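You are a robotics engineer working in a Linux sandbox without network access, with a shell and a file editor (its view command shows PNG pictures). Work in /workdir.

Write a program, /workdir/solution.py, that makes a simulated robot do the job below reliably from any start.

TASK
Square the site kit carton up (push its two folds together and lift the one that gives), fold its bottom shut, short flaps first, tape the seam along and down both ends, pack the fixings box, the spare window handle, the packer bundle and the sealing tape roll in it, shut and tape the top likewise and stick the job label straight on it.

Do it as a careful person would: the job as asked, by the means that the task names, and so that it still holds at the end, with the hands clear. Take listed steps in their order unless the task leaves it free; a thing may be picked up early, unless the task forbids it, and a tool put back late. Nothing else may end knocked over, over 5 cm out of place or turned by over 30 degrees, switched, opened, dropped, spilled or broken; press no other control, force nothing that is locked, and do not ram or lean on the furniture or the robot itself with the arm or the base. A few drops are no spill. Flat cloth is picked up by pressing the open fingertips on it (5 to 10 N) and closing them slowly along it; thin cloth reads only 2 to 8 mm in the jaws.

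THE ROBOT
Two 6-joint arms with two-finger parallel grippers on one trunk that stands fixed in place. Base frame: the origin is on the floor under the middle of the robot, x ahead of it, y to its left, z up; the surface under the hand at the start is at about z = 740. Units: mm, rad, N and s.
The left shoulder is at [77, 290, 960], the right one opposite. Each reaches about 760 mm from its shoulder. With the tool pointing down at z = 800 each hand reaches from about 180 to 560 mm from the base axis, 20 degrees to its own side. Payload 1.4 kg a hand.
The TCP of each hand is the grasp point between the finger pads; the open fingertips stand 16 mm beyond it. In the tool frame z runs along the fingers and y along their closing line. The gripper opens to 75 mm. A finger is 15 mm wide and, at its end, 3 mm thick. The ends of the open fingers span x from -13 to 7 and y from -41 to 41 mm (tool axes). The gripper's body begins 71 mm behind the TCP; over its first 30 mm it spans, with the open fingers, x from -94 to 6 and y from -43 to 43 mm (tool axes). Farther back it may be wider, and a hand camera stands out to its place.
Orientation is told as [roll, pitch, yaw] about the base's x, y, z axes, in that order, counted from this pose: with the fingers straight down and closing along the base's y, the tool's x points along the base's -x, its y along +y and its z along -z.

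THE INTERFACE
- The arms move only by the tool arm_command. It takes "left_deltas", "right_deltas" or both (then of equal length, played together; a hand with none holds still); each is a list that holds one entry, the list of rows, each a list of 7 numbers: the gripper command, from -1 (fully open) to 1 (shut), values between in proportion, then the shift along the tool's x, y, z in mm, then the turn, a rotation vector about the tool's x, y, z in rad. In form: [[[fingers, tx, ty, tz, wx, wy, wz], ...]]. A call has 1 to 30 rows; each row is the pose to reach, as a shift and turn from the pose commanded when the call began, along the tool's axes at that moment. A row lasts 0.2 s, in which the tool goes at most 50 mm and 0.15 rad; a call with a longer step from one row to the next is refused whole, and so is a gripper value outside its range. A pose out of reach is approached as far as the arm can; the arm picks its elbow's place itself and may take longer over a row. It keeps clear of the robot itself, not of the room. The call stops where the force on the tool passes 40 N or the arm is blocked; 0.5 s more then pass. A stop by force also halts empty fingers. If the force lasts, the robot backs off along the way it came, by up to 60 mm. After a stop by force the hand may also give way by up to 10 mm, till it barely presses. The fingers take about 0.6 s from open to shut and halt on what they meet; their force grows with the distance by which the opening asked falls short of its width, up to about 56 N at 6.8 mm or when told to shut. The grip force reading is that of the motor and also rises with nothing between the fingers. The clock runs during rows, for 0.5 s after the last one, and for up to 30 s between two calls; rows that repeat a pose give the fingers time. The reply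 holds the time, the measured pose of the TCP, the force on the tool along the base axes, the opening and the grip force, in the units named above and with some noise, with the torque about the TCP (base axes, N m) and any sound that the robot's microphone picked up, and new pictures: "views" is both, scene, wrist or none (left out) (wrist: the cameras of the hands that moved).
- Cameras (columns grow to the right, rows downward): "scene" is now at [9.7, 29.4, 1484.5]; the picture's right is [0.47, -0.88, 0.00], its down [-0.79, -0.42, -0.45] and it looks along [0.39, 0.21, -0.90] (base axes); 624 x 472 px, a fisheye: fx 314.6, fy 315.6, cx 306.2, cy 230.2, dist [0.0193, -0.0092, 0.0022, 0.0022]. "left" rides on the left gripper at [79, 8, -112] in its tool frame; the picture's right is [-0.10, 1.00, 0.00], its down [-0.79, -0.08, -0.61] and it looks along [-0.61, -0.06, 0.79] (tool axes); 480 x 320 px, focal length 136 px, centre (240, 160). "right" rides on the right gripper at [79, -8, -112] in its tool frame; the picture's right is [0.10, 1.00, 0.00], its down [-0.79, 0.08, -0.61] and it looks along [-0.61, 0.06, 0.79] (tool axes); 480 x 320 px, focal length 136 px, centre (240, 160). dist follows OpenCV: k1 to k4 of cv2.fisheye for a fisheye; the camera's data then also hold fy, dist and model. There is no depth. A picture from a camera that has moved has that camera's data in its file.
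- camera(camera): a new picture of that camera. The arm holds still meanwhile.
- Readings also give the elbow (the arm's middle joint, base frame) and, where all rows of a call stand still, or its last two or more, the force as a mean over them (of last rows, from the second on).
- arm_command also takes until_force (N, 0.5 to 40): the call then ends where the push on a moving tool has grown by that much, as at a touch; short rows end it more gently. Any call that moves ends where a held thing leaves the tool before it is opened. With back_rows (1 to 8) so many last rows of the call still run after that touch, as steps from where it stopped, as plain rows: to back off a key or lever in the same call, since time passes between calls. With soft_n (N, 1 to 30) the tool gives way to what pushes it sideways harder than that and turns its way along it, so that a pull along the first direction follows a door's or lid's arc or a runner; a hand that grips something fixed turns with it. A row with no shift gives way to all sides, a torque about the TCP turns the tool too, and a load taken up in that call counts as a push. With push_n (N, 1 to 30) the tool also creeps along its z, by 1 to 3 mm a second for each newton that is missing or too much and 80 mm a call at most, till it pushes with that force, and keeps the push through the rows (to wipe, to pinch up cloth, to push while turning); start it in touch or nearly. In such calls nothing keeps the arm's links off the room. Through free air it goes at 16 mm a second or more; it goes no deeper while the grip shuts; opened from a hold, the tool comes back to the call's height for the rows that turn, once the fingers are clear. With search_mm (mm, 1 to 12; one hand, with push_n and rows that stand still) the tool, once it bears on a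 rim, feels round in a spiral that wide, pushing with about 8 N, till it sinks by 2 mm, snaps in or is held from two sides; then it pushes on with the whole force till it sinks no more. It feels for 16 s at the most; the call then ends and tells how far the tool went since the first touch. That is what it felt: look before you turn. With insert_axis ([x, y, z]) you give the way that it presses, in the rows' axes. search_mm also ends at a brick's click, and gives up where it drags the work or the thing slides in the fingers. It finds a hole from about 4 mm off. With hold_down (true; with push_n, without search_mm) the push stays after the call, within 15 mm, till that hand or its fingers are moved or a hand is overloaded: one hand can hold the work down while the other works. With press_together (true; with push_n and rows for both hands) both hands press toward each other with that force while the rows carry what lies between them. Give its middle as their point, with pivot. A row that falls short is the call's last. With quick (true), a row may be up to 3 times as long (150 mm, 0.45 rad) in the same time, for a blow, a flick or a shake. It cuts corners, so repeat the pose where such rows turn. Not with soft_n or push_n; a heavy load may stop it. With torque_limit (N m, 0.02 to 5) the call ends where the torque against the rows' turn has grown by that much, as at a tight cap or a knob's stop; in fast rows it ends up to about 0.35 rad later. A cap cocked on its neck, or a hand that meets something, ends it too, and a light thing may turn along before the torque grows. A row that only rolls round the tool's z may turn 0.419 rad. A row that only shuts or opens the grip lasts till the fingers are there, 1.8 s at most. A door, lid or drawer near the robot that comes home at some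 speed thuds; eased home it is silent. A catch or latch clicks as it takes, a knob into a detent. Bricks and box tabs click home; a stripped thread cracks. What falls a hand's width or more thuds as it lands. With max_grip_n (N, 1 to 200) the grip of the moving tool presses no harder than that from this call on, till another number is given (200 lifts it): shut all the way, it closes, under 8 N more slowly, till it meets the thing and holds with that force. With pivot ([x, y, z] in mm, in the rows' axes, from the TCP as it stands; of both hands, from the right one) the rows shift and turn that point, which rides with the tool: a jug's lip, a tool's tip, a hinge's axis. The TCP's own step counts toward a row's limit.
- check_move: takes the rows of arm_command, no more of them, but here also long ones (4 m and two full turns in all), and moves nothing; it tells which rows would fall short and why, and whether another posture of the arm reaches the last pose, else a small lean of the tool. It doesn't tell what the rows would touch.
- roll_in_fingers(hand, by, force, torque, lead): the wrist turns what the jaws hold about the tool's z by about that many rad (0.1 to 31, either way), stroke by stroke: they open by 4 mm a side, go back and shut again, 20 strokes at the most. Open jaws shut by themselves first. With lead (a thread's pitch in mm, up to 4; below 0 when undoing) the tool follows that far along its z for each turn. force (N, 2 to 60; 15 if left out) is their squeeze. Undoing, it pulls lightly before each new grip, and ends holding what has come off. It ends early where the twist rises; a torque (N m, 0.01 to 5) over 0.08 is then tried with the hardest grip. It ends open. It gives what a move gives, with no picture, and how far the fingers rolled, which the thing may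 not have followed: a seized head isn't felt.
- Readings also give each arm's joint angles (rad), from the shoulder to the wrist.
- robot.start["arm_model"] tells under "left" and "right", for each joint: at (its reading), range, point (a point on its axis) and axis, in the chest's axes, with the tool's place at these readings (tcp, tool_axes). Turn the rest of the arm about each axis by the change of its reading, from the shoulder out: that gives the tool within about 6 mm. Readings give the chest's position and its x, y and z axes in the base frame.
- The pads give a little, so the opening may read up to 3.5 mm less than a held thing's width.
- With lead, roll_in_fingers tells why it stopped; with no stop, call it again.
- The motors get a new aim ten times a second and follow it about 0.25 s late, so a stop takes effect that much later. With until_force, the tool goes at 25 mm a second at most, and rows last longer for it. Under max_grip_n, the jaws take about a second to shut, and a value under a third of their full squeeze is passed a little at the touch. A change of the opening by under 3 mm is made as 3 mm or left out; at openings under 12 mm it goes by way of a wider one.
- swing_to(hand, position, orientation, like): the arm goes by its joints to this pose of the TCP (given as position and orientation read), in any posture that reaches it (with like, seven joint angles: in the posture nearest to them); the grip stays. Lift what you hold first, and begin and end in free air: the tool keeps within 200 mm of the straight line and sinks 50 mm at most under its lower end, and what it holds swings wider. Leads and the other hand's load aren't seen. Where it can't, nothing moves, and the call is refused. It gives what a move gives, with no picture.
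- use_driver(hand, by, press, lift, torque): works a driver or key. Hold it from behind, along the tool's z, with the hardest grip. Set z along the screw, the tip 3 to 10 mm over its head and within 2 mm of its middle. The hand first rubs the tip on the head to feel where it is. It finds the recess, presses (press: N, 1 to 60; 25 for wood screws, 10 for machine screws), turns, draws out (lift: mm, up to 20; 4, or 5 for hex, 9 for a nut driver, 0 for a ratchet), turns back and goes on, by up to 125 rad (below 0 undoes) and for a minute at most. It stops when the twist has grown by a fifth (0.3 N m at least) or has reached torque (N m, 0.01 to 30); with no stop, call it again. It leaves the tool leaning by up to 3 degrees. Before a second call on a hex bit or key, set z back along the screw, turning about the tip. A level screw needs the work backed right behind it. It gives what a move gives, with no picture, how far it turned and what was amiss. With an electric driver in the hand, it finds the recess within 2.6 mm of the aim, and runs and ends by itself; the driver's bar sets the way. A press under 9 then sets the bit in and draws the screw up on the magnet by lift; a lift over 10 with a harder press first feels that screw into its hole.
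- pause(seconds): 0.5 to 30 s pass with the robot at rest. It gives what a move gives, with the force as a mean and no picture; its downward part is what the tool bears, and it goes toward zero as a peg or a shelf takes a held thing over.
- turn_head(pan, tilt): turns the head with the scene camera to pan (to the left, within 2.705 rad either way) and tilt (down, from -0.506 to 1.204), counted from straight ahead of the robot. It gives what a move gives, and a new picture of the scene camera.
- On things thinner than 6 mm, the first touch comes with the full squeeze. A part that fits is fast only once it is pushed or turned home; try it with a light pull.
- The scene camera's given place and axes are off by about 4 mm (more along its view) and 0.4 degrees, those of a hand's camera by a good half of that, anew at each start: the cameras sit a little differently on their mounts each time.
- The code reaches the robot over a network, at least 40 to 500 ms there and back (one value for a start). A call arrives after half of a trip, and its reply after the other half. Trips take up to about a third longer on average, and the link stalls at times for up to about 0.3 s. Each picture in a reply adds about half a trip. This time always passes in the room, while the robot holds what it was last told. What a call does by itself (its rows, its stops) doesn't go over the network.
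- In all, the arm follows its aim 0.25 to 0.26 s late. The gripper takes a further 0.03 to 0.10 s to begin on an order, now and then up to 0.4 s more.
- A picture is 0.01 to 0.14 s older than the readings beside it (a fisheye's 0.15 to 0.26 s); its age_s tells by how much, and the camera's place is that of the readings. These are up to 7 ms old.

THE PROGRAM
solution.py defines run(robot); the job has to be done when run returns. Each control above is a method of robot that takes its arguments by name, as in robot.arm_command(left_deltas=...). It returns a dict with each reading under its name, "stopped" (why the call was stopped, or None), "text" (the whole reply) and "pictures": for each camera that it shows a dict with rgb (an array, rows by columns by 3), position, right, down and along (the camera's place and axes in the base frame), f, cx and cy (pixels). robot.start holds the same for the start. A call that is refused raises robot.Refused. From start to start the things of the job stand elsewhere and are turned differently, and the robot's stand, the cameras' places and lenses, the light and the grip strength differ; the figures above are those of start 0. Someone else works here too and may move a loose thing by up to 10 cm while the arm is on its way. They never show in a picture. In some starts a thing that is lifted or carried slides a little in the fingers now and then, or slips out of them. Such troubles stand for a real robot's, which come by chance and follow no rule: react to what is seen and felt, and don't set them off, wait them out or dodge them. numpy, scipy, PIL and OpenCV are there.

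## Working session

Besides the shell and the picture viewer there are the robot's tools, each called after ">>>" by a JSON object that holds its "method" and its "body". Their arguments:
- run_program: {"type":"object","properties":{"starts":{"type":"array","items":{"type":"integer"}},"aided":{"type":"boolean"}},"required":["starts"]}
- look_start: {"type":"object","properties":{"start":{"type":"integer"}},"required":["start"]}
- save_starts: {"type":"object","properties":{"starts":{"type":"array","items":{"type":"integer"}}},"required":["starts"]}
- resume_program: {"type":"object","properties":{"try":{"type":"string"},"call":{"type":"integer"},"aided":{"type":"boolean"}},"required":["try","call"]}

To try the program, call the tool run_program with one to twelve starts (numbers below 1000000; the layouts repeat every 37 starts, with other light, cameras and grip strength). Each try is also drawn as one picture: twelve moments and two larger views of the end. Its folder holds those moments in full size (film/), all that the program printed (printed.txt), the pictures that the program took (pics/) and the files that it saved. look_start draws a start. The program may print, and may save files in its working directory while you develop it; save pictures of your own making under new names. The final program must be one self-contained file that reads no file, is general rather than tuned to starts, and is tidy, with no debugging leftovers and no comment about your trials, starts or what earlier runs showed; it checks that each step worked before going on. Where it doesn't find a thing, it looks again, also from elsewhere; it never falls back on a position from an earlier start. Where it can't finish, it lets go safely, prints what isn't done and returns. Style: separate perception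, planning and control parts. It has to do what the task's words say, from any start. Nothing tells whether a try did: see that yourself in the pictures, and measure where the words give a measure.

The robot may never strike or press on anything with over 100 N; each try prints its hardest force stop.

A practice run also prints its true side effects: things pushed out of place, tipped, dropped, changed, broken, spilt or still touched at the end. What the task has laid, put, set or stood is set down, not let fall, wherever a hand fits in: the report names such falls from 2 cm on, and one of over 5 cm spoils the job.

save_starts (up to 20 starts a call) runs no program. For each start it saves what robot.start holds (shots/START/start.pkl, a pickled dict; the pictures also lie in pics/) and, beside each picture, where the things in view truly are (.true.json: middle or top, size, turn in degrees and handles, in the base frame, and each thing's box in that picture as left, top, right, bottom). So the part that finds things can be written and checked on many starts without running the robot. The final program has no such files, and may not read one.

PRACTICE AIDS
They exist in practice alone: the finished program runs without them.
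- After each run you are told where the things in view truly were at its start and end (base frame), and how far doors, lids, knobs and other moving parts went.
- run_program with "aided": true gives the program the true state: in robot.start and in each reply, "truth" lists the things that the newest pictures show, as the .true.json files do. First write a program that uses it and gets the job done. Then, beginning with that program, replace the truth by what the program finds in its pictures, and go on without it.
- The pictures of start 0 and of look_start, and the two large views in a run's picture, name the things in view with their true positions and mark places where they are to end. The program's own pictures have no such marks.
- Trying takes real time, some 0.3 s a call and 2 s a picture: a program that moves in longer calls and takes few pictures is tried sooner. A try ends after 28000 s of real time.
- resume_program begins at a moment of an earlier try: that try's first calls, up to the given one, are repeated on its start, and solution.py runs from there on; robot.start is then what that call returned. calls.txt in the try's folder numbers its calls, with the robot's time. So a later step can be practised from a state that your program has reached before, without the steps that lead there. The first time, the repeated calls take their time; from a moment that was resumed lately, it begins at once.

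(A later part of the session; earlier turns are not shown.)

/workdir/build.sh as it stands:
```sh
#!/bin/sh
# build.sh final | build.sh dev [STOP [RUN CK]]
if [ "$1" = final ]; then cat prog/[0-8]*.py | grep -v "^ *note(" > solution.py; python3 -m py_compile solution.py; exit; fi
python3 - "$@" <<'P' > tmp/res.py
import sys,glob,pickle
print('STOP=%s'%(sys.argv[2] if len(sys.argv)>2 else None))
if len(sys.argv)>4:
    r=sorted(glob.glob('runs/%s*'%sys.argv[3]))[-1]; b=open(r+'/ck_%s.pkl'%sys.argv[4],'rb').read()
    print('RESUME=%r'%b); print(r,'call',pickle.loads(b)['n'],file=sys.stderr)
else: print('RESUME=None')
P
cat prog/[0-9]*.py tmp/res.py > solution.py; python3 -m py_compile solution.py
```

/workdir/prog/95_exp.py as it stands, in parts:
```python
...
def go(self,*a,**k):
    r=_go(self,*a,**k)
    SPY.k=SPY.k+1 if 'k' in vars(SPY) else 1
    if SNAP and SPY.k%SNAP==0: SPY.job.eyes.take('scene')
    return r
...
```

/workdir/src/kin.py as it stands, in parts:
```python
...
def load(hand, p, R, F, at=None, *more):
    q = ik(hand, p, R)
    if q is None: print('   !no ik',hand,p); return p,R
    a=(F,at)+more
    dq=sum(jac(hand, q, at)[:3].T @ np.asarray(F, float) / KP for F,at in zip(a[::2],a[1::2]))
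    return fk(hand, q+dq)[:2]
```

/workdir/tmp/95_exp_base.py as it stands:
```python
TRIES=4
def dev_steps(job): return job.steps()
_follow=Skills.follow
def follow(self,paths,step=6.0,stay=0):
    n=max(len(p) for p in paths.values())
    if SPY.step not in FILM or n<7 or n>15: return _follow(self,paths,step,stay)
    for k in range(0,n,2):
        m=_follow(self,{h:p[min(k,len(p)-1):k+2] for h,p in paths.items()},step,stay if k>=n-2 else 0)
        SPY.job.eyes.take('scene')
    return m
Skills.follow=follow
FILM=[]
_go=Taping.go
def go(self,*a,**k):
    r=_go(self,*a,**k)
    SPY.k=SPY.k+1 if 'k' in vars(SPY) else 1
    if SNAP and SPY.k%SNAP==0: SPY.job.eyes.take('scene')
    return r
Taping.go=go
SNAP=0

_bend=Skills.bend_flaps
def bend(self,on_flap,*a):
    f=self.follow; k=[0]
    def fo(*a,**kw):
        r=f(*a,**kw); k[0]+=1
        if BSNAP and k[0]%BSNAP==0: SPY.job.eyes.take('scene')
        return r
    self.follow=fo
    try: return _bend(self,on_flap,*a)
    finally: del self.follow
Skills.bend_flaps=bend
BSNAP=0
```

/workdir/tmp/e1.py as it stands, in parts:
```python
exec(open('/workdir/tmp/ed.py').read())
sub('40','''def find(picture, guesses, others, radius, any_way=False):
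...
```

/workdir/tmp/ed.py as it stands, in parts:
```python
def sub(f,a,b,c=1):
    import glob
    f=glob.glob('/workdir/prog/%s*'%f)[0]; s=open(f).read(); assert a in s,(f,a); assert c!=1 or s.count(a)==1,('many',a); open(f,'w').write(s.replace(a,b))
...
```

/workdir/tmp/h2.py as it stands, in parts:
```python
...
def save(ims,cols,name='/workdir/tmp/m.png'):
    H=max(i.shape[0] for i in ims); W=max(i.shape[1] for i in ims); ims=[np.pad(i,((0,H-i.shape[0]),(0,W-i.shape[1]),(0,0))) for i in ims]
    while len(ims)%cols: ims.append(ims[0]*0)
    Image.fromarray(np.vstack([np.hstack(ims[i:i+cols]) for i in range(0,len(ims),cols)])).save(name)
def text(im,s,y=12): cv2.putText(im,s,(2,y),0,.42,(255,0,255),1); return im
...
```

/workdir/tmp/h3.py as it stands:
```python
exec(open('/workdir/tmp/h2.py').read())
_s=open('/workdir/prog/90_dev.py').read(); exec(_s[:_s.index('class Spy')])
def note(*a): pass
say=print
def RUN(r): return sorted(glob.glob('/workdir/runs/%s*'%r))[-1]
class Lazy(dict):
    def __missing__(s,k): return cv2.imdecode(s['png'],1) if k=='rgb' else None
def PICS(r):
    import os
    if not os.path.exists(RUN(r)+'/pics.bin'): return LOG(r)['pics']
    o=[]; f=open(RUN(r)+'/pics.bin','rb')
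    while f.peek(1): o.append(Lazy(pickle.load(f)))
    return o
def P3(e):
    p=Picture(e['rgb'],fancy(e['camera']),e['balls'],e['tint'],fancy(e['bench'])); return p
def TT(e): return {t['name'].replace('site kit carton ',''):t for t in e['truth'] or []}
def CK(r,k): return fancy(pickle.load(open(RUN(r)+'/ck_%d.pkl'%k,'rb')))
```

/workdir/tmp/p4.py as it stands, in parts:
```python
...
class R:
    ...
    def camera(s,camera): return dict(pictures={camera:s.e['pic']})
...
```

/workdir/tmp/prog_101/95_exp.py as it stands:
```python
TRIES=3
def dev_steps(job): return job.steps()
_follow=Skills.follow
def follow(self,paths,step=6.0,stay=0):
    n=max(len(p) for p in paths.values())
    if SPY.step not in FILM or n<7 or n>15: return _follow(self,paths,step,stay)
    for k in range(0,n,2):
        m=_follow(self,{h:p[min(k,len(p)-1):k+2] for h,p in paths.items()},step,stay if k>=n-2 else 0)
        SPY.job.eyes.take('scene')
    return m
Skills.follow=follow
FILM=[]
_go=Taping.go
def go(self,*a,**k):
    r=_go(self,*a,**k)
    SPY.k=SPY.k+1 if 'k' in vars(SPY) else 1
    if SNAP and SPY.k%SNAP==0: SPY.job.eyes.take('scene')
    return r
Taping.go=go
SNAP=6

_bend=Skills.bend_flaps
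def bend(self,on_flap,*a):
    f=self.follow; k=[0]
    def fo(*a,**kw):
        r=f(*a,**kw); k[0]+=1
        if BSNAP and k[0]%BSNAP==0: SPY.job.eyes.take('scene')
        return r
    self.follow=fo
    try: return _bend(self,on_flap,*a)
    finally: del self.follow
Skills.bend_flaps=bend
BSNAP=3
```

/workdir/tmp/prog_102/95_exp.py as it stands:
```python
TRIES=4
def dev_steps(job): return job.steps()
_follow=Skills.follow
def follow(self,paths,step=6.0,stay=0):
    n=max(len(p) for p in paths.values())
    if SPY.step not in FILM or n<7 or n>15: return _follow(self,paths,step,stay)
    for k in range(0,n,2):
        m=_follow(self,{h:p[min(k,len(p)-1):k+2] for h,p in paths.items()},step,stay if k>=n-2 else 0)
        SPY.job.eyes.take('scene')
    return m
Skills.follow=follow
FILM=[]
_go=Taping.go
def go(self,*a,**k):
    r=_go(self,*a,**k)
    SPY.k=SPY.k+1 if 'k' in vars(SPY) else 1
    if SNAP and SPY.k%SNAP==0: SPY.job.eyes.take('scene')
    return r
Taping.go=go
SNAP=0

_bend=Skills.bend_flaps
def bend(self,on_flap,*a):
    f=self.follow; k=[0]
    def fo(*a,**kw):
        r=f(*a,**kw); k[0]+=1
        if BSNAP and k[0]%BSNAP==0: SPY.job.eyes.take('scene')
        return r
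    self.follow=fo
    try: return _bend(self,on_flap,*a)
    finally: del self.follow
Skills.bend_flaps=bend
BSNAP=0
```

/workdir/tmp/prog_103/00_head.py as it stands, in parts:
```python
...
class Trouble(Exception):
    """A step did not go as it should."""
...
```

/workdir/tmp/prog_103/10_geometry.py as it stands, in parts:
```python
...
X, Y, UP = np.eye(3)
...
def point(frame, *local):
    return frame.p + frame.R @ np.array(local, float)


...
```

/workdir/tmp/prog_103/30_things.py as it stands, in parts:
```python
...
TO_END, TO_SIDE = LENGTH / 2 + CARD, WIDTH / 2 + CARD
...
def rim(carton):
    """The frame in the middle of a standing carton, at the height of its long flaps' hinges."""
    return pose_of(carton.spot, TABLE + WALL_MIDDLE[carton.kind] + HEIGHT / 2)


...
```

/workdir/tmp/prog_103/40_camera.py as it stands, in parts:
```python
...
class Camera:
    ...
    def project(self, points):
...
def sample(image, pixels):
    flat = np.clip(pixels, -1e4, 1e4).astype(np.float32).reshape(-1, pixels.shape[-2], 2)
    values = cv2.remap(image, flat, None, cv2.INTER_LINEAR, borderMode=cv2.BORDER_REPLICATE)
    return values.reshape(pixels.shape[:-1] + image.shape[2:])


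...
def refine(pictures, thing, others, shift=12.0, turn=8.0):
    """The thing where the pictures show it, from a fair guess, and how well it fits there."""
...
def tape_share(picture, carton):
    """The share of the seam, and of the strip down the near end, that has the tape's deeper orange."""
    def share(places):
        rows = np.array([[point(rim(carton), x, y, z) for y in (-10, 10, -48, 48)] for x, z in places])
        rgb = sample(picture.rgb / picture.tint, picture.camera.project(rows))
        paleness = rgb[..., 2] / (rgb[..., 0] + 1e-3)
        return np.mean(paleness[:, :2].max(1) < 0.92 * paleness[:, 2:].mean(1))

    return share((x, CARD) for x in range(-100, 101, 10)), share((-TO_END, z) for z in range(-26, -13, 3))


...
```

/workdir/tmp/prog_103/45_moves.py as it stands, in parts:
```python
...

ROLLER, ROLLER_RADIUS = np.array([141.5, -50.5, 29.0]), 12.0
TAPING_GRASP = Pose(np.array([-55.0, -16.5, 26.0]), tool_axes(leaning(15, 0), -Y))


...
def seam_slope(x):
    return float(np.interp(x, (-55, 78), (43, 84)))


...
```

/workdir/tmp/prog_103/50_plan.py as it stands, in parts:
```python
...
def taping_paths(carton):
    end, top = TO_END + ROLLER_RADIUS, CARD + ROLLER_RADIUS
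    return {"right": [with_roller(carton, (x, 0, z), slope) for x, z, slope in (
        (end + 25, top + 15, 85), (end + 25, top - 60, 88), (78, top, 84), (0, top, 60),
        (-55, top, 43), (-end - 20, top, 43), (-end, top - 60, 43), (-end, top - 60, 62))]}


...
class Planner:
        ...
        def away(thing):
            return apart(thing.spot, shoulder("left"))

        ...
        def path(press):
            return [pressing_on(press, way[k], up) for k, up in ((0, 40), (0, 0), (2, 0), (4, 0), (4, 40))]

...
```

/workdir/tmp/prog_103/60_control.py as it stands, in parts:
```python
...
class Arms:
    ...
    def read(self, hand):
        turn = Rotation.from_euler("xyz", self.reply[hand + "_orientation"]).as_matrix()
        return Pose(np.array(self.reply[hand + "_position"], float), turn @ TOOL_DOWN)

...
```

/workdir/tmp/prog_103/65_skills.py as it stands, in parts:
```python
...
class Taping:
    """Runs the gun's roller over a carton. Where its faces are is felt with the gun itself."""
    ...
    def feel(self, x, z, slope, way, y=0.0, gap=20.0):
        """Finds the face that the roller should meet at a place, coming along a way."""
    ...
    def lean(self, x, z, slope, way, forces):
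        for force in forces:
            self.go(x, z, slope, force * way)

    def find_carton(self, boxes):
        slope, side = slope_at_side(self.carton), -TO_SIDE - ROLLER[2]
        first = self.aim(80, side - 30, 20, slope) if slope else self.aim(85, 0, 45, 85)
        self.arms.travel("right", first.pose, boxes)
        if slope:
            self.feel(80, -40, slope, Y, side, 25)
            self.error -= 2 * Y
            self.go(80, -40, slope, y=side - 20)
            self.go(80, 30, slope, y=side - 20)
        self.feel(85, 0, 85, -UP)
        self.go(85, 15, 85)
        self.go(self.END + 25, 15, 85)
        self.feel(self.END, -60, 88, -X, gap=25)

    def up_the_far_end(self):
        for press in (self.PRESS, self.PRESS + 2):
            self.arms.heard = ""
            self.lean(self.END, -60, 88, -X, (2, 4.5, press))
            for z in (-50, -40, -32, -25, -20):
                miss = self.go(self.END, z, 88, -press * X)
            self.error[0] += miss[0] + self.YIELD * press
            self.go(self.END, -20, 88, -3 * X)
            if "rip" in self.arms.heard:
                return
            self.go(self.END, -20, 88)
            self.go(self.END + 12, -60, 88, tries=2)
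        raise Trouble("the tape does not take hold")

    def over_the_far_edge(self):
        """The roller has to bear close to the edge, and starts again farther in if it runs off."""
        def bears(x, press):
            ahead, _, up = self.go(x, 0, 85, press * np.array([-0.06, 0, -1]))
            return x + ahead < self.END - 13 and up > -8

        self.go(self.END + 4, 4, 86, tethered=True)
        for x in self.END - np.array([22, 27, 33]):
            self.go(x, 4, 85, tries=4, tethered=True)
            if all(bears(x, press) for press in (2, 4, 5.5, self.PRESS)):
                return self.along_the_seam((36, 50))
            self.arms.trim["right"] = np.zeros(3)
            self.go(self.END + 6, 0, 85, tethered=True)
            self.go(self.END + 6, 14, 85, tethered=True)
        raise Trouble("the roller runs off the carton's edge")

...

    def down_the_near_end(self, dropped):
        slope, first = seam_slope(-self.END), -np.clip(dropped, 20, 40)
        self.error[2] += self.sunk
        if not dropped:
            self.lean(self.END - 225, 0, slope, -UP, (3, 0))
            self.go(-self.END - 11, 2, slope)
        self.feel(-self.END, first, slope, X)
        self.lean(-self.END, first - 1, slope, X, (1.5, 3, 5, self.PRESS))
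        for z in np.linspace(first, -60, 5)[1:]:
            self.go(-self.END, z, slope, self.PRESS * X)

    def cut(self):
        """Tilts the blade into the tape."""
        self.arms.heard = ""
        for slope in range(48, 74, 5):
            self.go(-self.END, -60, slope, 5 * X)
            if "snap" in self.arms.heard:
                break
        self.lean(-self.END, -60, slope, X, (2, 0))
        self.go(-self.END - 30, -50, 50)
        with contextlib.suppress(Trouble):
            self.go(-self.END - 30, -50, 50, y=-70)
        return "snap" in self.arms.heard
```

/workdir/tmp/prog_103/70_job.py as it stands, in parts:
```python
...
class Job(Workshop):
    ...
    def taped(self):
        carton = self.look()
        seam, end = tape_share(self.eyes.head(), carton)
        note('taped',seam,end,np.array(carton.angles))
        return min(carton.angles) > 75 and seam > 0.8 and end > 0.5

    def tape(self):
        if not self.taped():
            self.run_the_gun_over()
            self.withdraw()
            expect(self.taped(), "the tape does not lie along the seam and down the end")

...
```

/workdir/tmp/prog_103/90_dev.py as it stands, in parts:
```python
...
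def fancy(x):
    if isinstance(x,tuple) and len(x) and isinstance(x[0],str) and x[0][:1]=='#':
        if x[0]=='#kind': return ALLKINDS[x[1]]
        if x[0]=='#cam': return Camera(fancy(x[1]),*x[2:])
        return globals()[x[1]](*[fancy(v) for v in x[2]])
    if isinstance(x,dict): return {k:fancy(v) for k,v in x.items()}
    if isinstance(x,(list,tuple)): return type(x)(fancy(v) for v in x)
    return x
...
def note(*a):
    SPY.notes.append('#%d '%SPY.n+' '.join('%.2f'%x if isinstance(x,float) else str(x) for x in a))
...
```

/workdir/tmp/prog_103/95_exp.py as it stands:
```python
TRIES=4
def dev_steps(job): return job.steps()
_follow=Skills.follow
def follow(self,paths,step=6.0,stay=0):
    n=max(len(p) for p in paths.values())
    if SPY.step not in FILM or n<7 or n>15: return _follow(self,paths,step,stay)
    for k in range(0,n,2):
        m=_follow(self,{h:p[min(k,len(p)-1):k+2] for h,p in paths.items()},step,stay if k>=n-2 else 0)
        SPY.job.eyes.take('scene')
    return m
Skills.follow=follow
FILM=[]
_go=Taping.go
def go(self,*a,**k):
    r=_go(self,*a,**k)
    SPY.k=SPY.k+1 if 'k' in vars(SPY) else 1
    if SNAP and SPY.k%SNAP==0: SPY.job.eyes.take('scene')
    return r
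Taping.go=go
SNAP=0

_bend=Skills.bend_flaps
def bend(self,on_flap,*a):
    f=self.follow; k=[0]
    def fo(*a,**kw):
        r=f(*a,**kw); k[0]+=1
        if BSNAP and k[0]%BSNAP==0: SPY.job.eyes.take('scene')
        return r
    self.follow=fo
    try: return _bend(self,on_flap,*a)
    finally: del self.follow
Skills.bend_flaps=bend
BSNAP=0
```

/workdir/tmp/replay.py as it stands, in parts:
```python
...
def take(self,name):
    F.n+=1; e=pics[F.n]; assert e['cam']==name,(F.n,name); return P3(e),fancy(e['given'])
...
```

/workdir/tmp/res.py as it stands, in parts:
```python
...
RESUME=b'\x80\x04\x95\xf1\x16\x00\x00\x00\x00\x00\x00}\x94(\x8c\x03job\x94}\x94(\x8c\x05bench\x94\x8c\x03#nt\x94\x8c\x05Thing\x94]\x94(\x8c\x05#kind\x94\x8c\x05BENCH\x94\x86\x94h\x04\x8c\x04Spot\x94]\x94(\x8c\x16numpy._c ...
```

View /workdir/tmp/m.png

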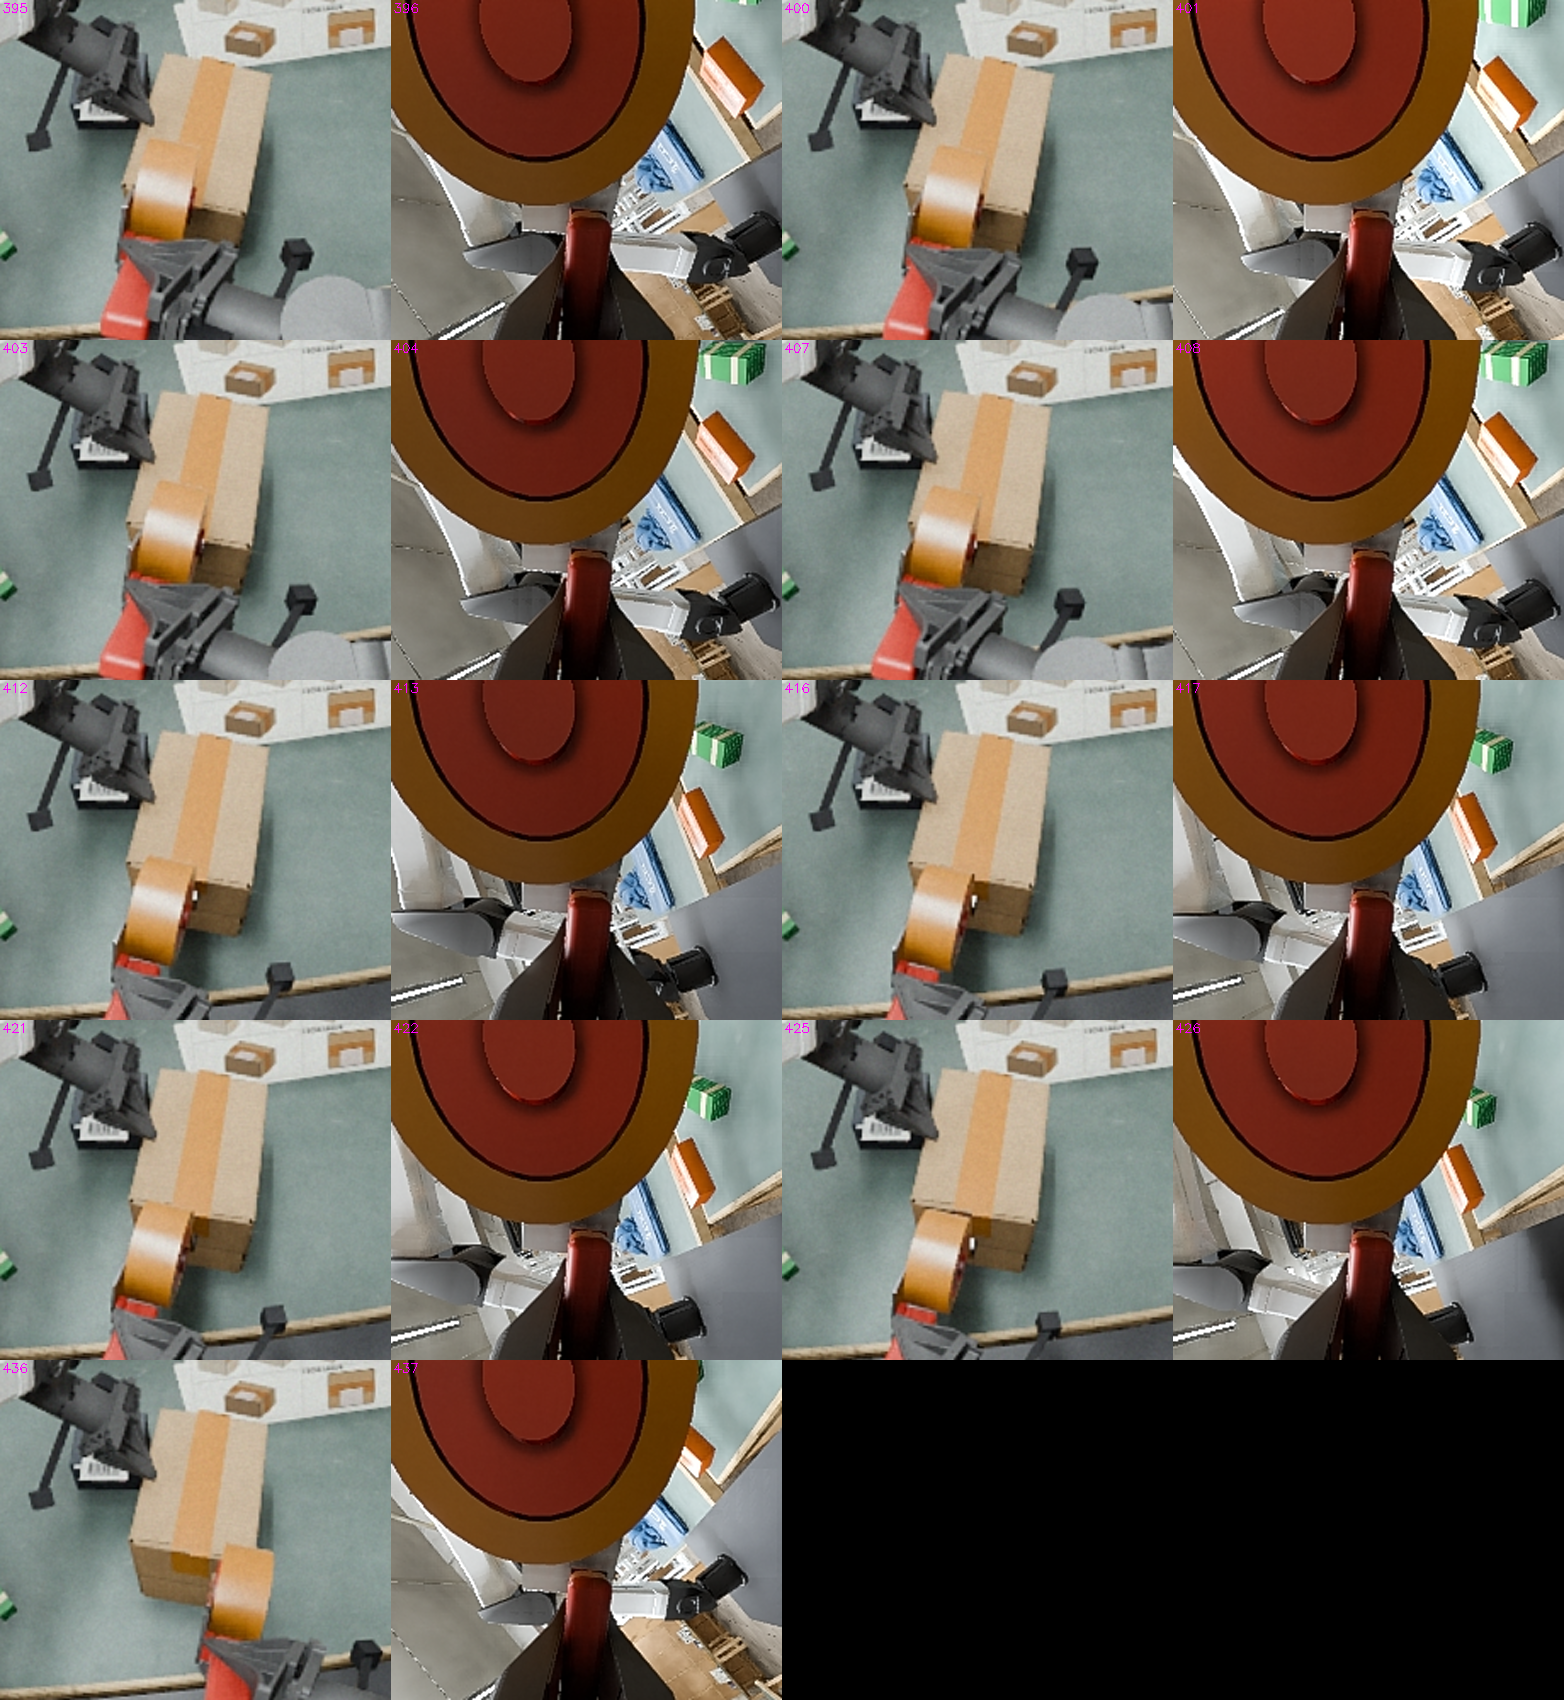

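```bash
cd /workdir; cp tmp/95_exp_base.py prog/95_exp.py; cat >> prog/95_exp.py <<'E'

def dev_steps(job):
    d=fancy(pickle.loads(RESUME))
    def trial():
        t=Taping(job.arms,d['taping']['carton']); t.error,t.sunk=d['taping']['error'],d['taping']['sunk']
        t.down_the_near_end(d['dropped']); note('cut',t.cut()); job.eyes.take('scene')
    return [('trial',trial)]
TRIES=0
E
cat tmp/ed.py; python3 - <<'E'
exec(open('/workdir/tmp/ed.py').read())
p='/workdir/prog/65_skills.py'
s=open(p).read()
old=s[s.index("        self.lean(-self.END, first - 1, slope, X, (1.5, 3, 5, self.PRESS))"):s.index("    def cut(self):")]
new='''        self.arms.heard, press = "", 5.0
        self.lean(-self.END, first - 1, slope, X, (1.5, 3, press))
        for laid, z in enumerate((first - 1, -44, -63)):
            for way_down in (z + 9, z) if laid else ():
                self.go(-self.END, way_down, slope, press * X)
            while self.arms.heard.count("rip") <= laid and press < 11:
                press += 1.0
                self.go(-self.END, z, slope, press * X)

'''
open(p,'w').write(s.replace(old,new))
E
./build.sh dev None 102_start680 near5
```

```text
def sub(f,a,b,c=1):
    import glob
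    f=glob.glob('/workdir/prog/%s*'%f)[0]; s=open(f).read(); assert a in s,(f,a); assert c!=1 or s.count(a)==1,('many',a); open(f,'w').write(s.replace(a,b))
def cut(f,a,b,new=''):
    import glob
    f=glob.glob('/workdir/prog/%s*'%f)[0]; s=open(f).read(); i=s.index(a); j=s.index(b,i+1) if b else len(s); open(f,'w').write(s[:i]+new+s[j:])runs/102_start680 call 380
```

>>> {"method": "resume_program", "body": {"try": "102_start680", "call": 380}}

```text
start 680: the program ran to its end; ended at 986 s after 28 calls; force stops 0; side effects: site carton back bottom is still touched; site gun is still touched; site gun does not stay where it was left; picture: runs/105_start680/film.png
truly, at the start (base frame, mm): fixings box middle [288.0, 57.0, 756.0], turned 165.0 degrees; site kit carton inside top [350.0, -210.0, 818.0], turned -88.0 degrees; spare window handle middle [444.0, 104.0, 749.0], turned 49.0 degrees; packer bundle middle [366.0, 273.0, 752.0], turned 38.0 degrees; sealing tape roll middle [319.0, 155.0, 750.0], turned 68.0 degrees; job label middle [563.0, 73.0, 815.0], turned -97.0 degrees; site kit carton left bottom flap middle [309.0, -176.0, 748.0], turned to 0.0 degrees (shut 90.0, open 0.0); site kit carton front bottom flap middle [306.0, -211.0, 742.0], turned to 0.0 degrees (shut 90.0, open 0.0); site kit carton left wall middle [391.0, -173.0, 748.0], turned to 2.0 degrees (shut 90.0, open 0.0); site kit carton left top flap middle [473.0, -170.0, 748.0], turned to 0.0 degrees (shut 90.0, open 0.0); site kit carton back bottom flap middle [312.0, -361.0, 751.0], turned to 0.0 degrees (shut 90.0, open 0.0); site kit carton back wall middle [398.0, -358.0, 751.0], turned to 178.0 degrees (shut 90.0, open 0.0); site kit carton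 back top flap middle [484.0, -355.0, 751.0], turned to 0.0 degrees (shut 90.0, open 0.0); label feeder middle [589.0, 70.0, 777.0], turned -97.0 degrees
truly, at the end (base frame, mm): fixings box middle [298.0, 378.0, 756.0], turned -171.0 degrees; site kit carton inside top [416.0, -63.0, 906.0], turned -16.0 degrees; packer bundle middle [366.0, 273.0, 752.0], turned 38.0 degrees; sealing tape roll middle [462.0, 320.0, 750.0], turned 69.0 degrees; job label middle [563.0, 73.0, 815.0], turned -97.0 degrees; site kit carton back bottom flap middle [433.0, -27.0, 912.0], turned to 89.9 degrees (shut 90.0, open 0.0); site kit carton back wall middle [443.0, 9.0, 864.0], turned to 92.5 degrees (shut 90.0, open 0.0); red tape gun middle [189.0, -58.0, 1023.0], turned -13.0 degrees; site kit carton left bottom flap middle [348.0, -44.0, 908.0], turned to 89.9 degrees (shut 90.0, open 0.0); site kit carton front bottom flap middle [405.0, -100.0, 912.0], turned to 90.2 degrees (shut 90.0, open 0.0); site kit carton left wall middle [312.0, -32.0, 864.0], turned to 87.5 degrees (shut 90.0, open 0.0); site kit carton back top flap middle [444.0, 10.0, 778.0], turned to -0.5 degrees (shut 90.0, open 0.0); site kit carton left top flap middle [312.0, -32.0, 782.0], turned to 0.6 degrees (shut 90.0, open 0.0); label feeder middle [589.0, 70.0, 777.0], turned -97.0 degrees; leaflet middle [754.0, -275.0, 873.0], turned -84.0 degrees
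truly, parts that move: site kit carton left bottom flap turns from 90 (shut) to 0 (open) degrees: 0 at the start, 0 to 90 on the way, 89.9 at the end; site kit carton front bottom flap turns from 90 (shut) to 0 (open) degrees: 0 at the start, 0 to 90.3 on the way, 90.2 at the end; site kit carton left wall turns from 90 (shut) to 0 (open) degrees: 2 at the start, 2 to 87.5 on the way, 87.5 at the end; site kit carton left top flap turns from 90 (shut) to 0 (open) degrees: 0 at the start, 0 to 0.6 on the way, 0.6 at the end; site kit carton back bottom flap turns from 90 (shut) to 0 (open) degrees: 0 at the start, 0 to 89.9 on the way, 89.9 at the end; site kit carton back wall turns from 90 (shut) to 0 (open) degrees: 178 at the start, 92.5 to 178 on the way, 92.5 at the end; site kit carton back top flap turns from 90 (shut) to 0 (open) degrees: 0 at the start, -0.5 to 0 on the way, -0.5 at the end
#408 ended after 0 trial
```

```bash
cd /workdir; cat runs/105_start680/notes.txt
```

```text
#381 tape [-99.5   0.    0.   43. ] [-0. -0. -3.] miss [-0.8  3.6  0.2] 
#382 tape [-99.5   0.    0.   43. ] [-0. -0. -0.] miss [0.2 7.6 4.6] 
#383 tape [-136.5    0.     2.    43. ] [0. 0. 0.] miss [0.1 1.5 2.6] 
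#385 tape [-145.5    0.   -20.    43. ] [0. 0. 0.] miss [-0.5  1.1 -0.4] 
#394 felt [1. 0. 0.] 9.13
#395 tape [-125.5    0.   -21.    43. ] [1.5 0.  0. ] miss [-0.7 -4.4 -1.3] 
#396 tape [-125.5    0.   -21.    43. ] [3. 0. 0.] miss [ 0.9 -5.9 -1.1] 
#397 tape [-125.5    0.   -21.    43. ] [5. 0. 0.] miss [ 2.6 -5.7 -2.8] rip
#398 tape [-125.5    0.   -35.    43. ] [5. 0. 0.] miss [3.2 1.  7.1] 
#399 tape [-125.5    0.   -44.    43. ] [5. 0. 0.] miss [3.3 2.1 4.8] rip
#400 tape [-125.5    0.   -54.    43. ] [5. 0. 0.] miss [2.9 1.9 1.6] rip
#401 tape [-125.5    0.   -63.    43. ] [5. 0. 0.] miss [2.9 1.2 0.7] 
#402 tape [-125.5    0.   -60.    48. ] [5. 0. 0.] miss [ 2.   1.9 -4.9] 
#403 tape [-125.5    0.   -60.    53. ] [5. 0. 0.] miss [ 7.  -3.3 -4.3] snap
#404 tape [-125.5    0.   -60.    53. ] [2. 0. 0.] miss [ 5.2 -3.3 -3.6] 
#405 tape [-125.5    0.   -60.    53. ] [0. 0. 0.] miss [ 2.9 -1.1 -2.9] 
#406 tape [-155.5    0.   -50.    50. ] [0. 0. 0.] miss [-0.8 -1.3 -3.5] 
#407 tape [-155.5  -70.   -50.    50. ] [0. 0. 0.] miss [-2.1  8.1  7. ] 
#407 cut True
#408 == 0 trial cpu 0.20 clock 985.50
#408 ended after 0 trial
```

```bash
cd /workdir; cat > tmp/tails2.py <<'E'
exec(open('/workdir/tmp/h3.py').read())
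import os
def wall(rgb,cam,carton,z0=-110,z1=15):
    y,z=np.meshgrid(-np.arange(-85,85,1.0),np.arange(z1,z0,-1.0)); f=rim(carton)
    P=f.p+(-TO_END)*f.R[:,0]+y[...,None]*f.R[:,1]+z[...,None]*f.R[:,2]; uv=cam.project(P).astype(np.float32)
    im=cv2.remap(np.asarray(rgb,np.uint8),uv[...,0],uv[...,1],cv2.INTER_CUBIC); im=np.clip(im*1.35,0,255).astype(np.uint8)
    for d in range(0,101,20): cv2.line(im,(0,int(z1-3.5+d)),(22,int(z1-3.5+d)),(0,0,255),1);cv2.line(im,(148,int(z1-3.5+d)),(170,int(z1-3.5+d)),(0,0,255),1)
    return im
if __name__=='__main__':
    ims=[]
    for d in sorted(sum((glob.glob('/workdir/runs/%s_*'%r) for r in sys.argv[2:]),[])):
        r=os.path.basename(d)
        try: P=PICS(r)
        except Exception: continue
        es=[e for e in P if e['cam']=='scene' and e['step'].startswith(sys.argv[1])]
        if not es: continue
        e=es[0]; t=fancy(e['things'])['carton']; pic=P3(e)
        t=refine([pic],t,[],10.,10.)[0]
        ims.append(text(wall(e['rgb'],pic.camera,t),r[-3:]))
    save(ims,8)
E
python3 tmp/tails2.py "pack the" 093 102; grep -n "tape \[" runs/102_start671/notes.txt | tail -22
```

```text
524:#912 tape [-69.5   0.    0.   43. ] [-0. -0. -7.] miss [-4.   2.9 -1.9] rip
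525:#913 tape [-83.5   0.    0.   43. ] [-0. -0. -7.] miss [-1.4  1.1 -1.8] 
526:#914 tape [-92.5   0.    0.   43. ] [-0. -0. -7.] miss [ 1.1  1.4 -1.5] rip
527:#915 tape [-99.5   0.    0.   43. ] [-0. -0. -7.] miss [ 0.2  0.8 -1.8] 
528:#916 tape [-99.5   0.    0.   43. ] [-0. -0. -3.] miss [-1.2  0.3  0.9] 
529:#917 tape [-99.5   0.    0.   43. ] [-0. -0. -0.] miss [-0.5  4.9  6.5] 
530:#918 tape [-136.5    0.     2.    43. ] [0. 0. 0.] miss [0.5 4.4 6.5] 
531:#920 tape [-145.5    0.   -20.    43. ] [0. 0. 0.] miss [-1.   1.2  0.3] 
533:#929 tape [-125.5    0.   -21.    43. ] [1.5 0.  0. ] miss [-0.1 -3.3 -1. ] 
534:#930 tape [-125.5    0.   -21.    43. ] [3. 0. 0.] miss [ 1.6 -5.   0.1] 
535:#931 tape [-125.5    0.   -21.    43. ] [5. 0. 0.] miss [ 2.9 -5.3 -0.5] 
536:#932 tape [-125.5    0.   -21.    43. ] [7. 0. 0.] miss [ 5.1 -4.8 -0.4] 
537:#933 tape [-125.5    0.   -30.    43. ] [7. 0. 0.] miss [ 5.1 -1.1  3.8] 
538:#934 tape [-125.5    0.   -40.    43. ] [7. 0. 0.] miss [5.2 5.6 6.7] rip
539:#935 tape [-125.5    0.   -50.    43. ] [7. 0. 0.] miss [5.1 5.4 4.6] 
540:#936 tape [-125.5    0.   -60.    43. ] [7. 0. 0.] miss [5.3 3.8 0.8] rip, snap, rip
541:#937 tape [-125.5    0.   -60.    48. ] [5. 0. 0.] miss [ 3.6  3.  -1.3] 
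542:#938 tape [-125.5    0.   -60.    53. ] [5. 0. 0.] miss [ 1.3  3.7 -1.1] snap
543:#939 tape [-125.5    0.   -60.    53. ] [2. 0. 0.] miss [-0.5  3.4 -1.2] 
544:#940 tape [-125.5    0.   -60.    53. ] [0. 0. 0.] miss [-1.6 -1.2 -3.4] 
545:#941 tape [-155.5    0.   -50.    50. ] [0. 0. 0.] miss [ 0.6 -7.8 -5.4] 
546:#942 tape [-155.5  -70.   -50.    50. ] [0. 0. 0.] miss [0.7 3.1 4. ] 
```

View /workdir/tmp/m.png

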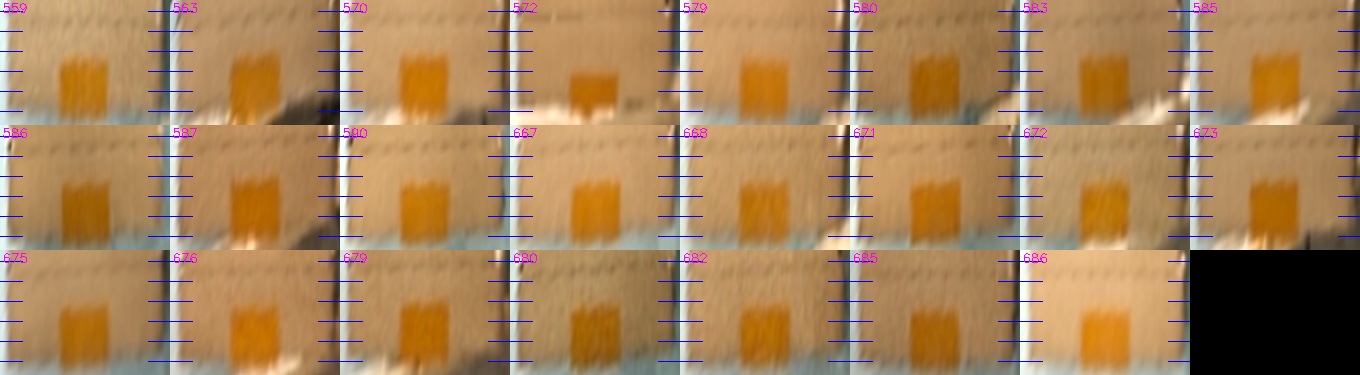

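```bash
cd /workdir; python3 tmp/tails2.py "take the label" 093 102; python3 - <<'E'
import pickle
for s,(a,b) in ((671,(914,936)),):
    for c in pickle.load(open(f'/workdir/runs/102_start{s}/log.pkl','rb'))['calls']:
        if a<=c['n']<=b: print(c['n'],c['reply'].get('heard'),c['stack'][3:6])
E
```

```text
914 rip ['go:2658', 'go:3387', 'along_the_seam:2723']
915 None ['go:2658', 'go:3387', 'along_the_seam:2723']
916 None ['go:2658', 'go:3387', 'lean:2673']
917 None ['go:2658', 'go:3387', 'lean:2673']
918 None ['go:2658', 'go:3387', 'down_the_near_end:2735']
919 None ['go:2658', 'go:3387', 'feel:2665']
920 None ['go:2658', 'go:3387', 'feel:2665']
921 None ['feel:2254', 'feel:2666', 'down_the_near_end:2736']
922 None ['feel:2254', 'feel:2666', 'down_the_near_end:2736']
923 None ['feel:2254', 'feel:2666', 'down_the_near_end:2736']
924 None ['feel:2254', 'feel:2666', 'down_the_near_end:2736']
925 None ['feel:2254', 'feel:2666', 'down_the_near_end:2736']
926 None ['feel:2254', 'feel:2666', 'down_the_near_end:2736']
927 rip ['feel:2254', 'feel:2666', 'down_the_near_end:2736']
928 None ['feel:2254', 'feel:2666', 'down_the_near_end:2736']
929 None ['go:2658', 'go:3387', 'lean:2673']
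930 None ['go:2658', 'go:3387', 'lean:2673']
931 None ['go:2658', 'go:3387', 'lean:2673']
932 None ['go:2658', 'go:3387', 'lean:2673']
933 None ['go:2658', 'go:3387', 'down_the_near_end:2739']
934 rip ['go:2658', 'go:3387', 'down_the_near_end:2739']
935 None ['go:2658', 'go:3387', 'down_the_near_end:2739']
936 rip, snap, rip ['go:2658', 'go:3387', 'down_the_near_end:2739']
```

View /workdir/tmp/m.png

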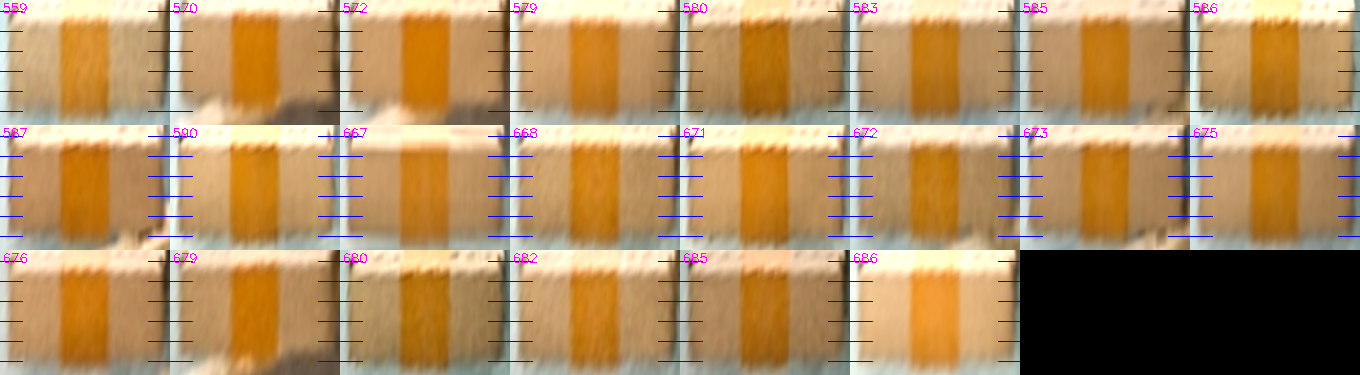

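```bash
cd /workdir; python3 - <<'E'
import pickle,glob
for d in sorted(glob.glob('/workdir/runs/093_*')+glob.glob('/workdir/runs/102_*')):
    C=pickle.load(open(d+'/log.pkl','rb'))['calls']; out=[]; until=-1
    for c in C:
        st=' '.join(c['stack'])
        if 'cut:' in st:
            if c['n']>until: out.append('||')
            until=c['n']+14
        if c['n']<=until and c['reply'].get('heard'): out.append('%d%s:%s'%(c['n'],'' if 'cut:' in st else '(after)',c['reply']['heard']))
    print(d[-3:],' '.join(out))
E
grep -n "tape \[" runs/102_start682/notes.txt | tail -12; grep -n "find carton" runs/102_start682/notes.txt | tail -22 | head -12
```

```text
559 || 385:snap || 793:snap
563 || 437:snap
570 || 437:snap || 868:snap
572 || 445:snap || 858:snap
576 
579 || 404:snap || 805:snap, rip 814(after):snap
580 || 425:snap || 827:snap
583 || 443:snap || 880:snap
585 || 458:snap || 874:snap
586 || 447:snap || 919:snap
587 || 475:snap || 895:snap
590 || 440:snap || 875:snap
667 || 430:snap || 854:rip 855:snap
668 || 468:snap || 859:snap
671 || 478:snap || 938:snap
672 || 413:snap || 809:snap
673 || 481:snap || 905:snap
675 || 417:snap || 826:snap
676 || 436:snap || 840:snap
679 || 425:snap || 821:snap
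680 || 404:snap || 836:snap
682 || 407:snap || 814:snap, rip 823(after):snap
685 || 427:snap || 843:snap
686 || 428:snap || 829:snap
499:#807 tape [-125.5    0.   -21.    43. ] [3. 0. 0.] miss [ 1.6 -4.5  1.1] 
500:#808 tape [-125.5    0.   -21.    43. ] [5. 0. 0.] miss [ 3.  -4.6  1.4] rip
501:#809 tape [-125.5    0.   -21.    43. ] [7. 0. 0.] miss [ 4.6 -4.5  0.6] 
502:#810 tape [-125.5    0.   -30.    43. ] [7. 0. 0.] miss [ 4.7 -0.3  2.2] 
503:#811 tape [-125.5    0.   -40.    43. ] [7. 0. 0.] miss [4.5 4.5 4.7] rip
504:#812 tape [-125.5    0.   -50.    43. ] [7. 0. 0.] miss [4.8 4.7 4.8] 
505:#813 tape [-125.5    0.   -60.    43. ] [7. 0. 0.] miss [4.6 3.7 3. ] rip
506:#814 tape [-125.5    0.   -60.    48. ] [5. 0. 0.] miss [ 3.2  3.1 -2.3] snap, rip
507:#815 tape [-125.5    0.   -60.    48. ] [2. 0. 0.] miss [ 1.5  0.4 -4.2] 
508:#816 tape [-125.5    0.   -60.    48. ] [0. 0. 0.] miss [-1.6 -1.2 -4.7] 
509:#817 tape [-155.5    0.   -50.    50. ] [0. 0. 0.] miss [  2.4  -8.3 -10.2] 
510:#818 tape [-155.5  -70.   -50.    50. ] [0. 0. 0.] miss [-1.6  5.8  4.1] 
306:#503 find carton 0 [369.6  -2.2 -19.3] [ 0.6 -1.3  2.5  0.6] 1.00 0.99 134 0
314:#528 find carton 0 [369.6  -2.5 -19.3] [ 0.6 -1.6  2.4  0.6] 1.00 0.98 134 0
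322:#553 find carton 0 [370.   -2.5 -19.4] [-0.4 -1.9  2.4  0.5] 1.00 0.97 134 0
330:#579 find carton 0 [369.7  -2.5 -19.3] [-0.8 -2.1  2.4  0.5] 1.00 0.96 134 0
342:#591 find carton 0 [449.4 -37.5 -23.3] [-1.2 -2.4  2.3  0.6] 1.00 0.98 150 0
343:#591 find carton 0 [370.3  -4.1 -22.8] [-0.8 -2.1  2.3  0.5] 1.00 0.35 133 0
392:#623 find carton 0 [448.  -36.6 -22.6] [85.  85.   1.1 -0.2] 1.00 0.95 157 0
394:#624 find carton 0 [448.  -36.6 -22.5] [85.  85.   0.7 -0.7] 1.00 0.96 157 0
403:#643 find carton 0 [450.1 -38.8 -22.2] [85.  85.  23.  -0.5] 1.00 0.97 183 0
412:#663 find carton 0 [449.4 -37.5 -21. ] [85.  85.  23.  21.4] 1.00 0.95 179 0
439:#683 find carton 0 [449.7 -37.2 -21.6] [88.  88.  53.5 52.9] 1.00 0.96 166 0
442:#685 find carton 0 [449.6 -37.2 -21.5] [88.  88.  54.1 52.8] 1.00 0.96 166 0
```

```bash
cd /workdir; python3 - <<'E'
exec(open('/workdir/tmp/ed.py').read())
cut('65','    def up_the_far_end(self):','    def over_the_far_edge','''    def rips(self):
        """The roll is heard to rip once for every 20 mm of tape that stick."""
        return self.arms.heard.count("rip")

    def is_cut(self):
        return self.arms.heard.rfind("snap") > self.arms.heard.rfind("rip")

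    def up_the_far_end(self):
        self.arms.heard = ""
        for press in (self.PRESS, self.PRESS + 2):
            self.lean(self.END, -FAR_TAIL, 88, -X, (2, 4.5, press))
            for z in (-58, -50, -40, -32, -25, -20):
                miss = self.go(self.END, z, 88, -press * X)
            self.error[0] += miss[0] + self.YIELD * press
            self.go(self.END, -20, 88, -3 * X)
            if self.rips() >= 3:
                return
            self.go(self.END, -20, 88)
            self.go(self.END + 12, -FAR_TAIL, 88, tries=2)
        raise Trouble("the tape does not take hold")

''')
sub('65','self.feel(self.END, -60, 88, -X, gap=25)','self.feel(self.END, -FAR_TAIL, 88, -X, gap=25)')
cut('65','    def down_the_near_end(self, dropped):',None,'''    def down_the_near_end(self, dropped):
        """With no more push than the tape needs, or an empty carton would slide away."""
        slope, first = seam_slope(-self.END), -np.clip(dropped, 20, 40)
        self.error[2] += self.sunk
        if not dropped:
            self.lean(self.END - 225, 0, slope, -UP, (3, 0))
            self.go(-self.END - 11, 2, slope)
        self.arms.heard, press, due = "", 5.0, 0
        self.feel(-self.END, first, slope, X)
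        self.lean(-self.END, first - 1, slope, X, (1.5, 3))
        for stretch in ((-21,), (-35, -44), (-54, -62)):
            due, hardest = min(due, self.rips()) + 1, press + 3
            for z in np.minimum(stretch, first - 1):
                self.go(-self.END, z, slope, press * X)
            while self.rips() < due and press < hardest:
                press += 1.0
                self.go(-self.END, z, slope, press * X)

    def cut(self):
        """Tilts the blade into the tape."""
        for slope in range(48, 74, 5):
            self.go(-self.END, -60, slope, 5 * X)
            if self.is_cut():
                break
        self.lean(-self.END, -60, slope, X, (2, 0))
        self.go(-self.END - 30, -50, 50)
        with contextlib.suppress(Trouble):
            self.go(-self.END - 30, -50, 50, y=-70)
        return self.is_cut()
'''+open('/workdir/tmp/prog_103/65_skills.py').read().split('        return "snap" in self.arms.heard\n')[1])
sub('45','ROLLER, ROLLER_RADIUS = np.array([141.5, -50.5, 29.0]), 12.0\n','ROLLER, ROLLER_RADIUS = np.array([141.5, -50.5, 29.0]), 12.0\nFAR_TAIL = 67.0  # how far below its run along the seam the roller begins\n')
sub('50','(end + 25, top - 60, 88)','(end + 25, top - FAR_TAIL, 88)')
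E
diff tmp/prog_103/65_skills.py prog/65_skills.py | tail -30
cat > tmp/tl4.py <<'E'
exec(open('/workdir/tmp/h3.py').read())
import os
cells={559:3,563:2,570:2,572:3,579:3,580:2,583:1,585:2,586:3,587:3,590:2,667:2,668:3,671:2,672:3,673:3,675:2,676:3,679:3,680:1,682:1,685:3,686:3}
zs=np.arange(-5,-66,-3)
for s,c in sorted(cells.items(),key=lambda a:a[1]):
    r=[os.path.basename(x) for x in glob.glob('/workdir/runs/*_start%d'%s) if os.path.basename(x)[:3] in('093','102')][0]
    P=PICS(r); out=[]
    for step in ('tape the bottom','tape the top'):
        es=[e for e in P if e['cam']=='scene' and e['step']==step]
        if not es: continue
        e=es[-1]; carton=fancy(e['things'])['carton']; picture=P3(e)
        rows = np.array([[point(rim(carton), -TO_END, y, z) for y in (-10, 10, -48, 48)] for z in zs])
        rgb = sample(picture.rgb / picture.tint, picture.camera.project(rows)); p = rgb[..., 2] / (rgb[..., 0] + 1e-3)
        out.append(''.join('#' if k else '.' for k in p[:, :2].max(1) < 0.92 * p[:, 2:].mean(1)))
    print(s,c,*out)
print(zs)
E
python3 tmp/tl4.py
```

```text
<             self.go(self.END + 12, -60, 88, tries=2)
---
>             self.go(self.END + 12, -FAR_TAIL, 88, tries=2)
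360a368
>         """With no more push than the tape needs, or an empty carton would slide away."""
365a374
>         self.arms.heard, press, due = "", 5.0, 0
367,369c376,383
<         self.lean(-self.END, first - 1, slope, X, (1.5, 3, 5, self.PRESS))
<         for z in np.linspace(first, -60, 5)[1:]:
<             self.go(-self.END, z, slope, self.PRESS * X)
---
>         self.lean(-self.END, first - 1, slope, X, (1.5, 3))
>         for stretch in ((-21,), (-35, -44), (-54, -62)):
>             due, hardest = min(due, self.rips()) + 1, press + 3
>             for z in np.minimum(stretch, first - 1):
>                 self.go(-self.END, z, slope, press * X)
>             while self.rips() < due and press < hardest:
>                 press += 1.0
>                 self.go(-self.END, z, slope, press * X)
373d386
<         self.arms.heard = ""
376c389
<             if "snap" in self.arms.heard:
---
>             if self.is_cut():
382c395
<         return "snap" in self.arms.heard
---
>         return self.is_cut()
583 1 #########............ #####################
680 1 ########............. #####################
682 1 ########............. #####################
563 2 ################..... #######......########
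570 2 ################..... #####################
580 2 ###############...... #####################
585 2 ###############...... #####################
590 2 ################..... #####################
667 2 ################..... #####################
671 2 ###############...... #####################
675 2 ################..... #####################
559 3 ##################### #####################
572 3 .#################### #####################
579 3 ##################### #####################
586 3 ##################### #####################
587 3 .#################### #####################
668 3 ##################### #####################
672 3 ##################### #####################
673 3 ##################### #####################
676 3 ##################### #####################
679 3 ##################### #####################
685 3 ##################### #####################
686 3 ##################### #####################
[ -5  -8 -11 -14 -17 -20 -23 -26 -29 -32 -35 -38 -41 -44 -47 -50 -53 -56 -59 -62 -65]
```

```bash
cd /workdir; python3 - <<'E'
exec(open('/workdir/tmp/ed.py').read())
sub('40','range(-26, -13, 3)','range(-41, -13, 3)')
sub('70','seam > 0.8 and end > 0.5','seam > 0.8 and end > 0.75')
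E
cp tmp/95_exp_base.py prog/95_exp.py; ./build.sh final && python3 tmp/unused.py; ./build.sh dev
```

```text
unused run
twice []
undefined set()
long []
```

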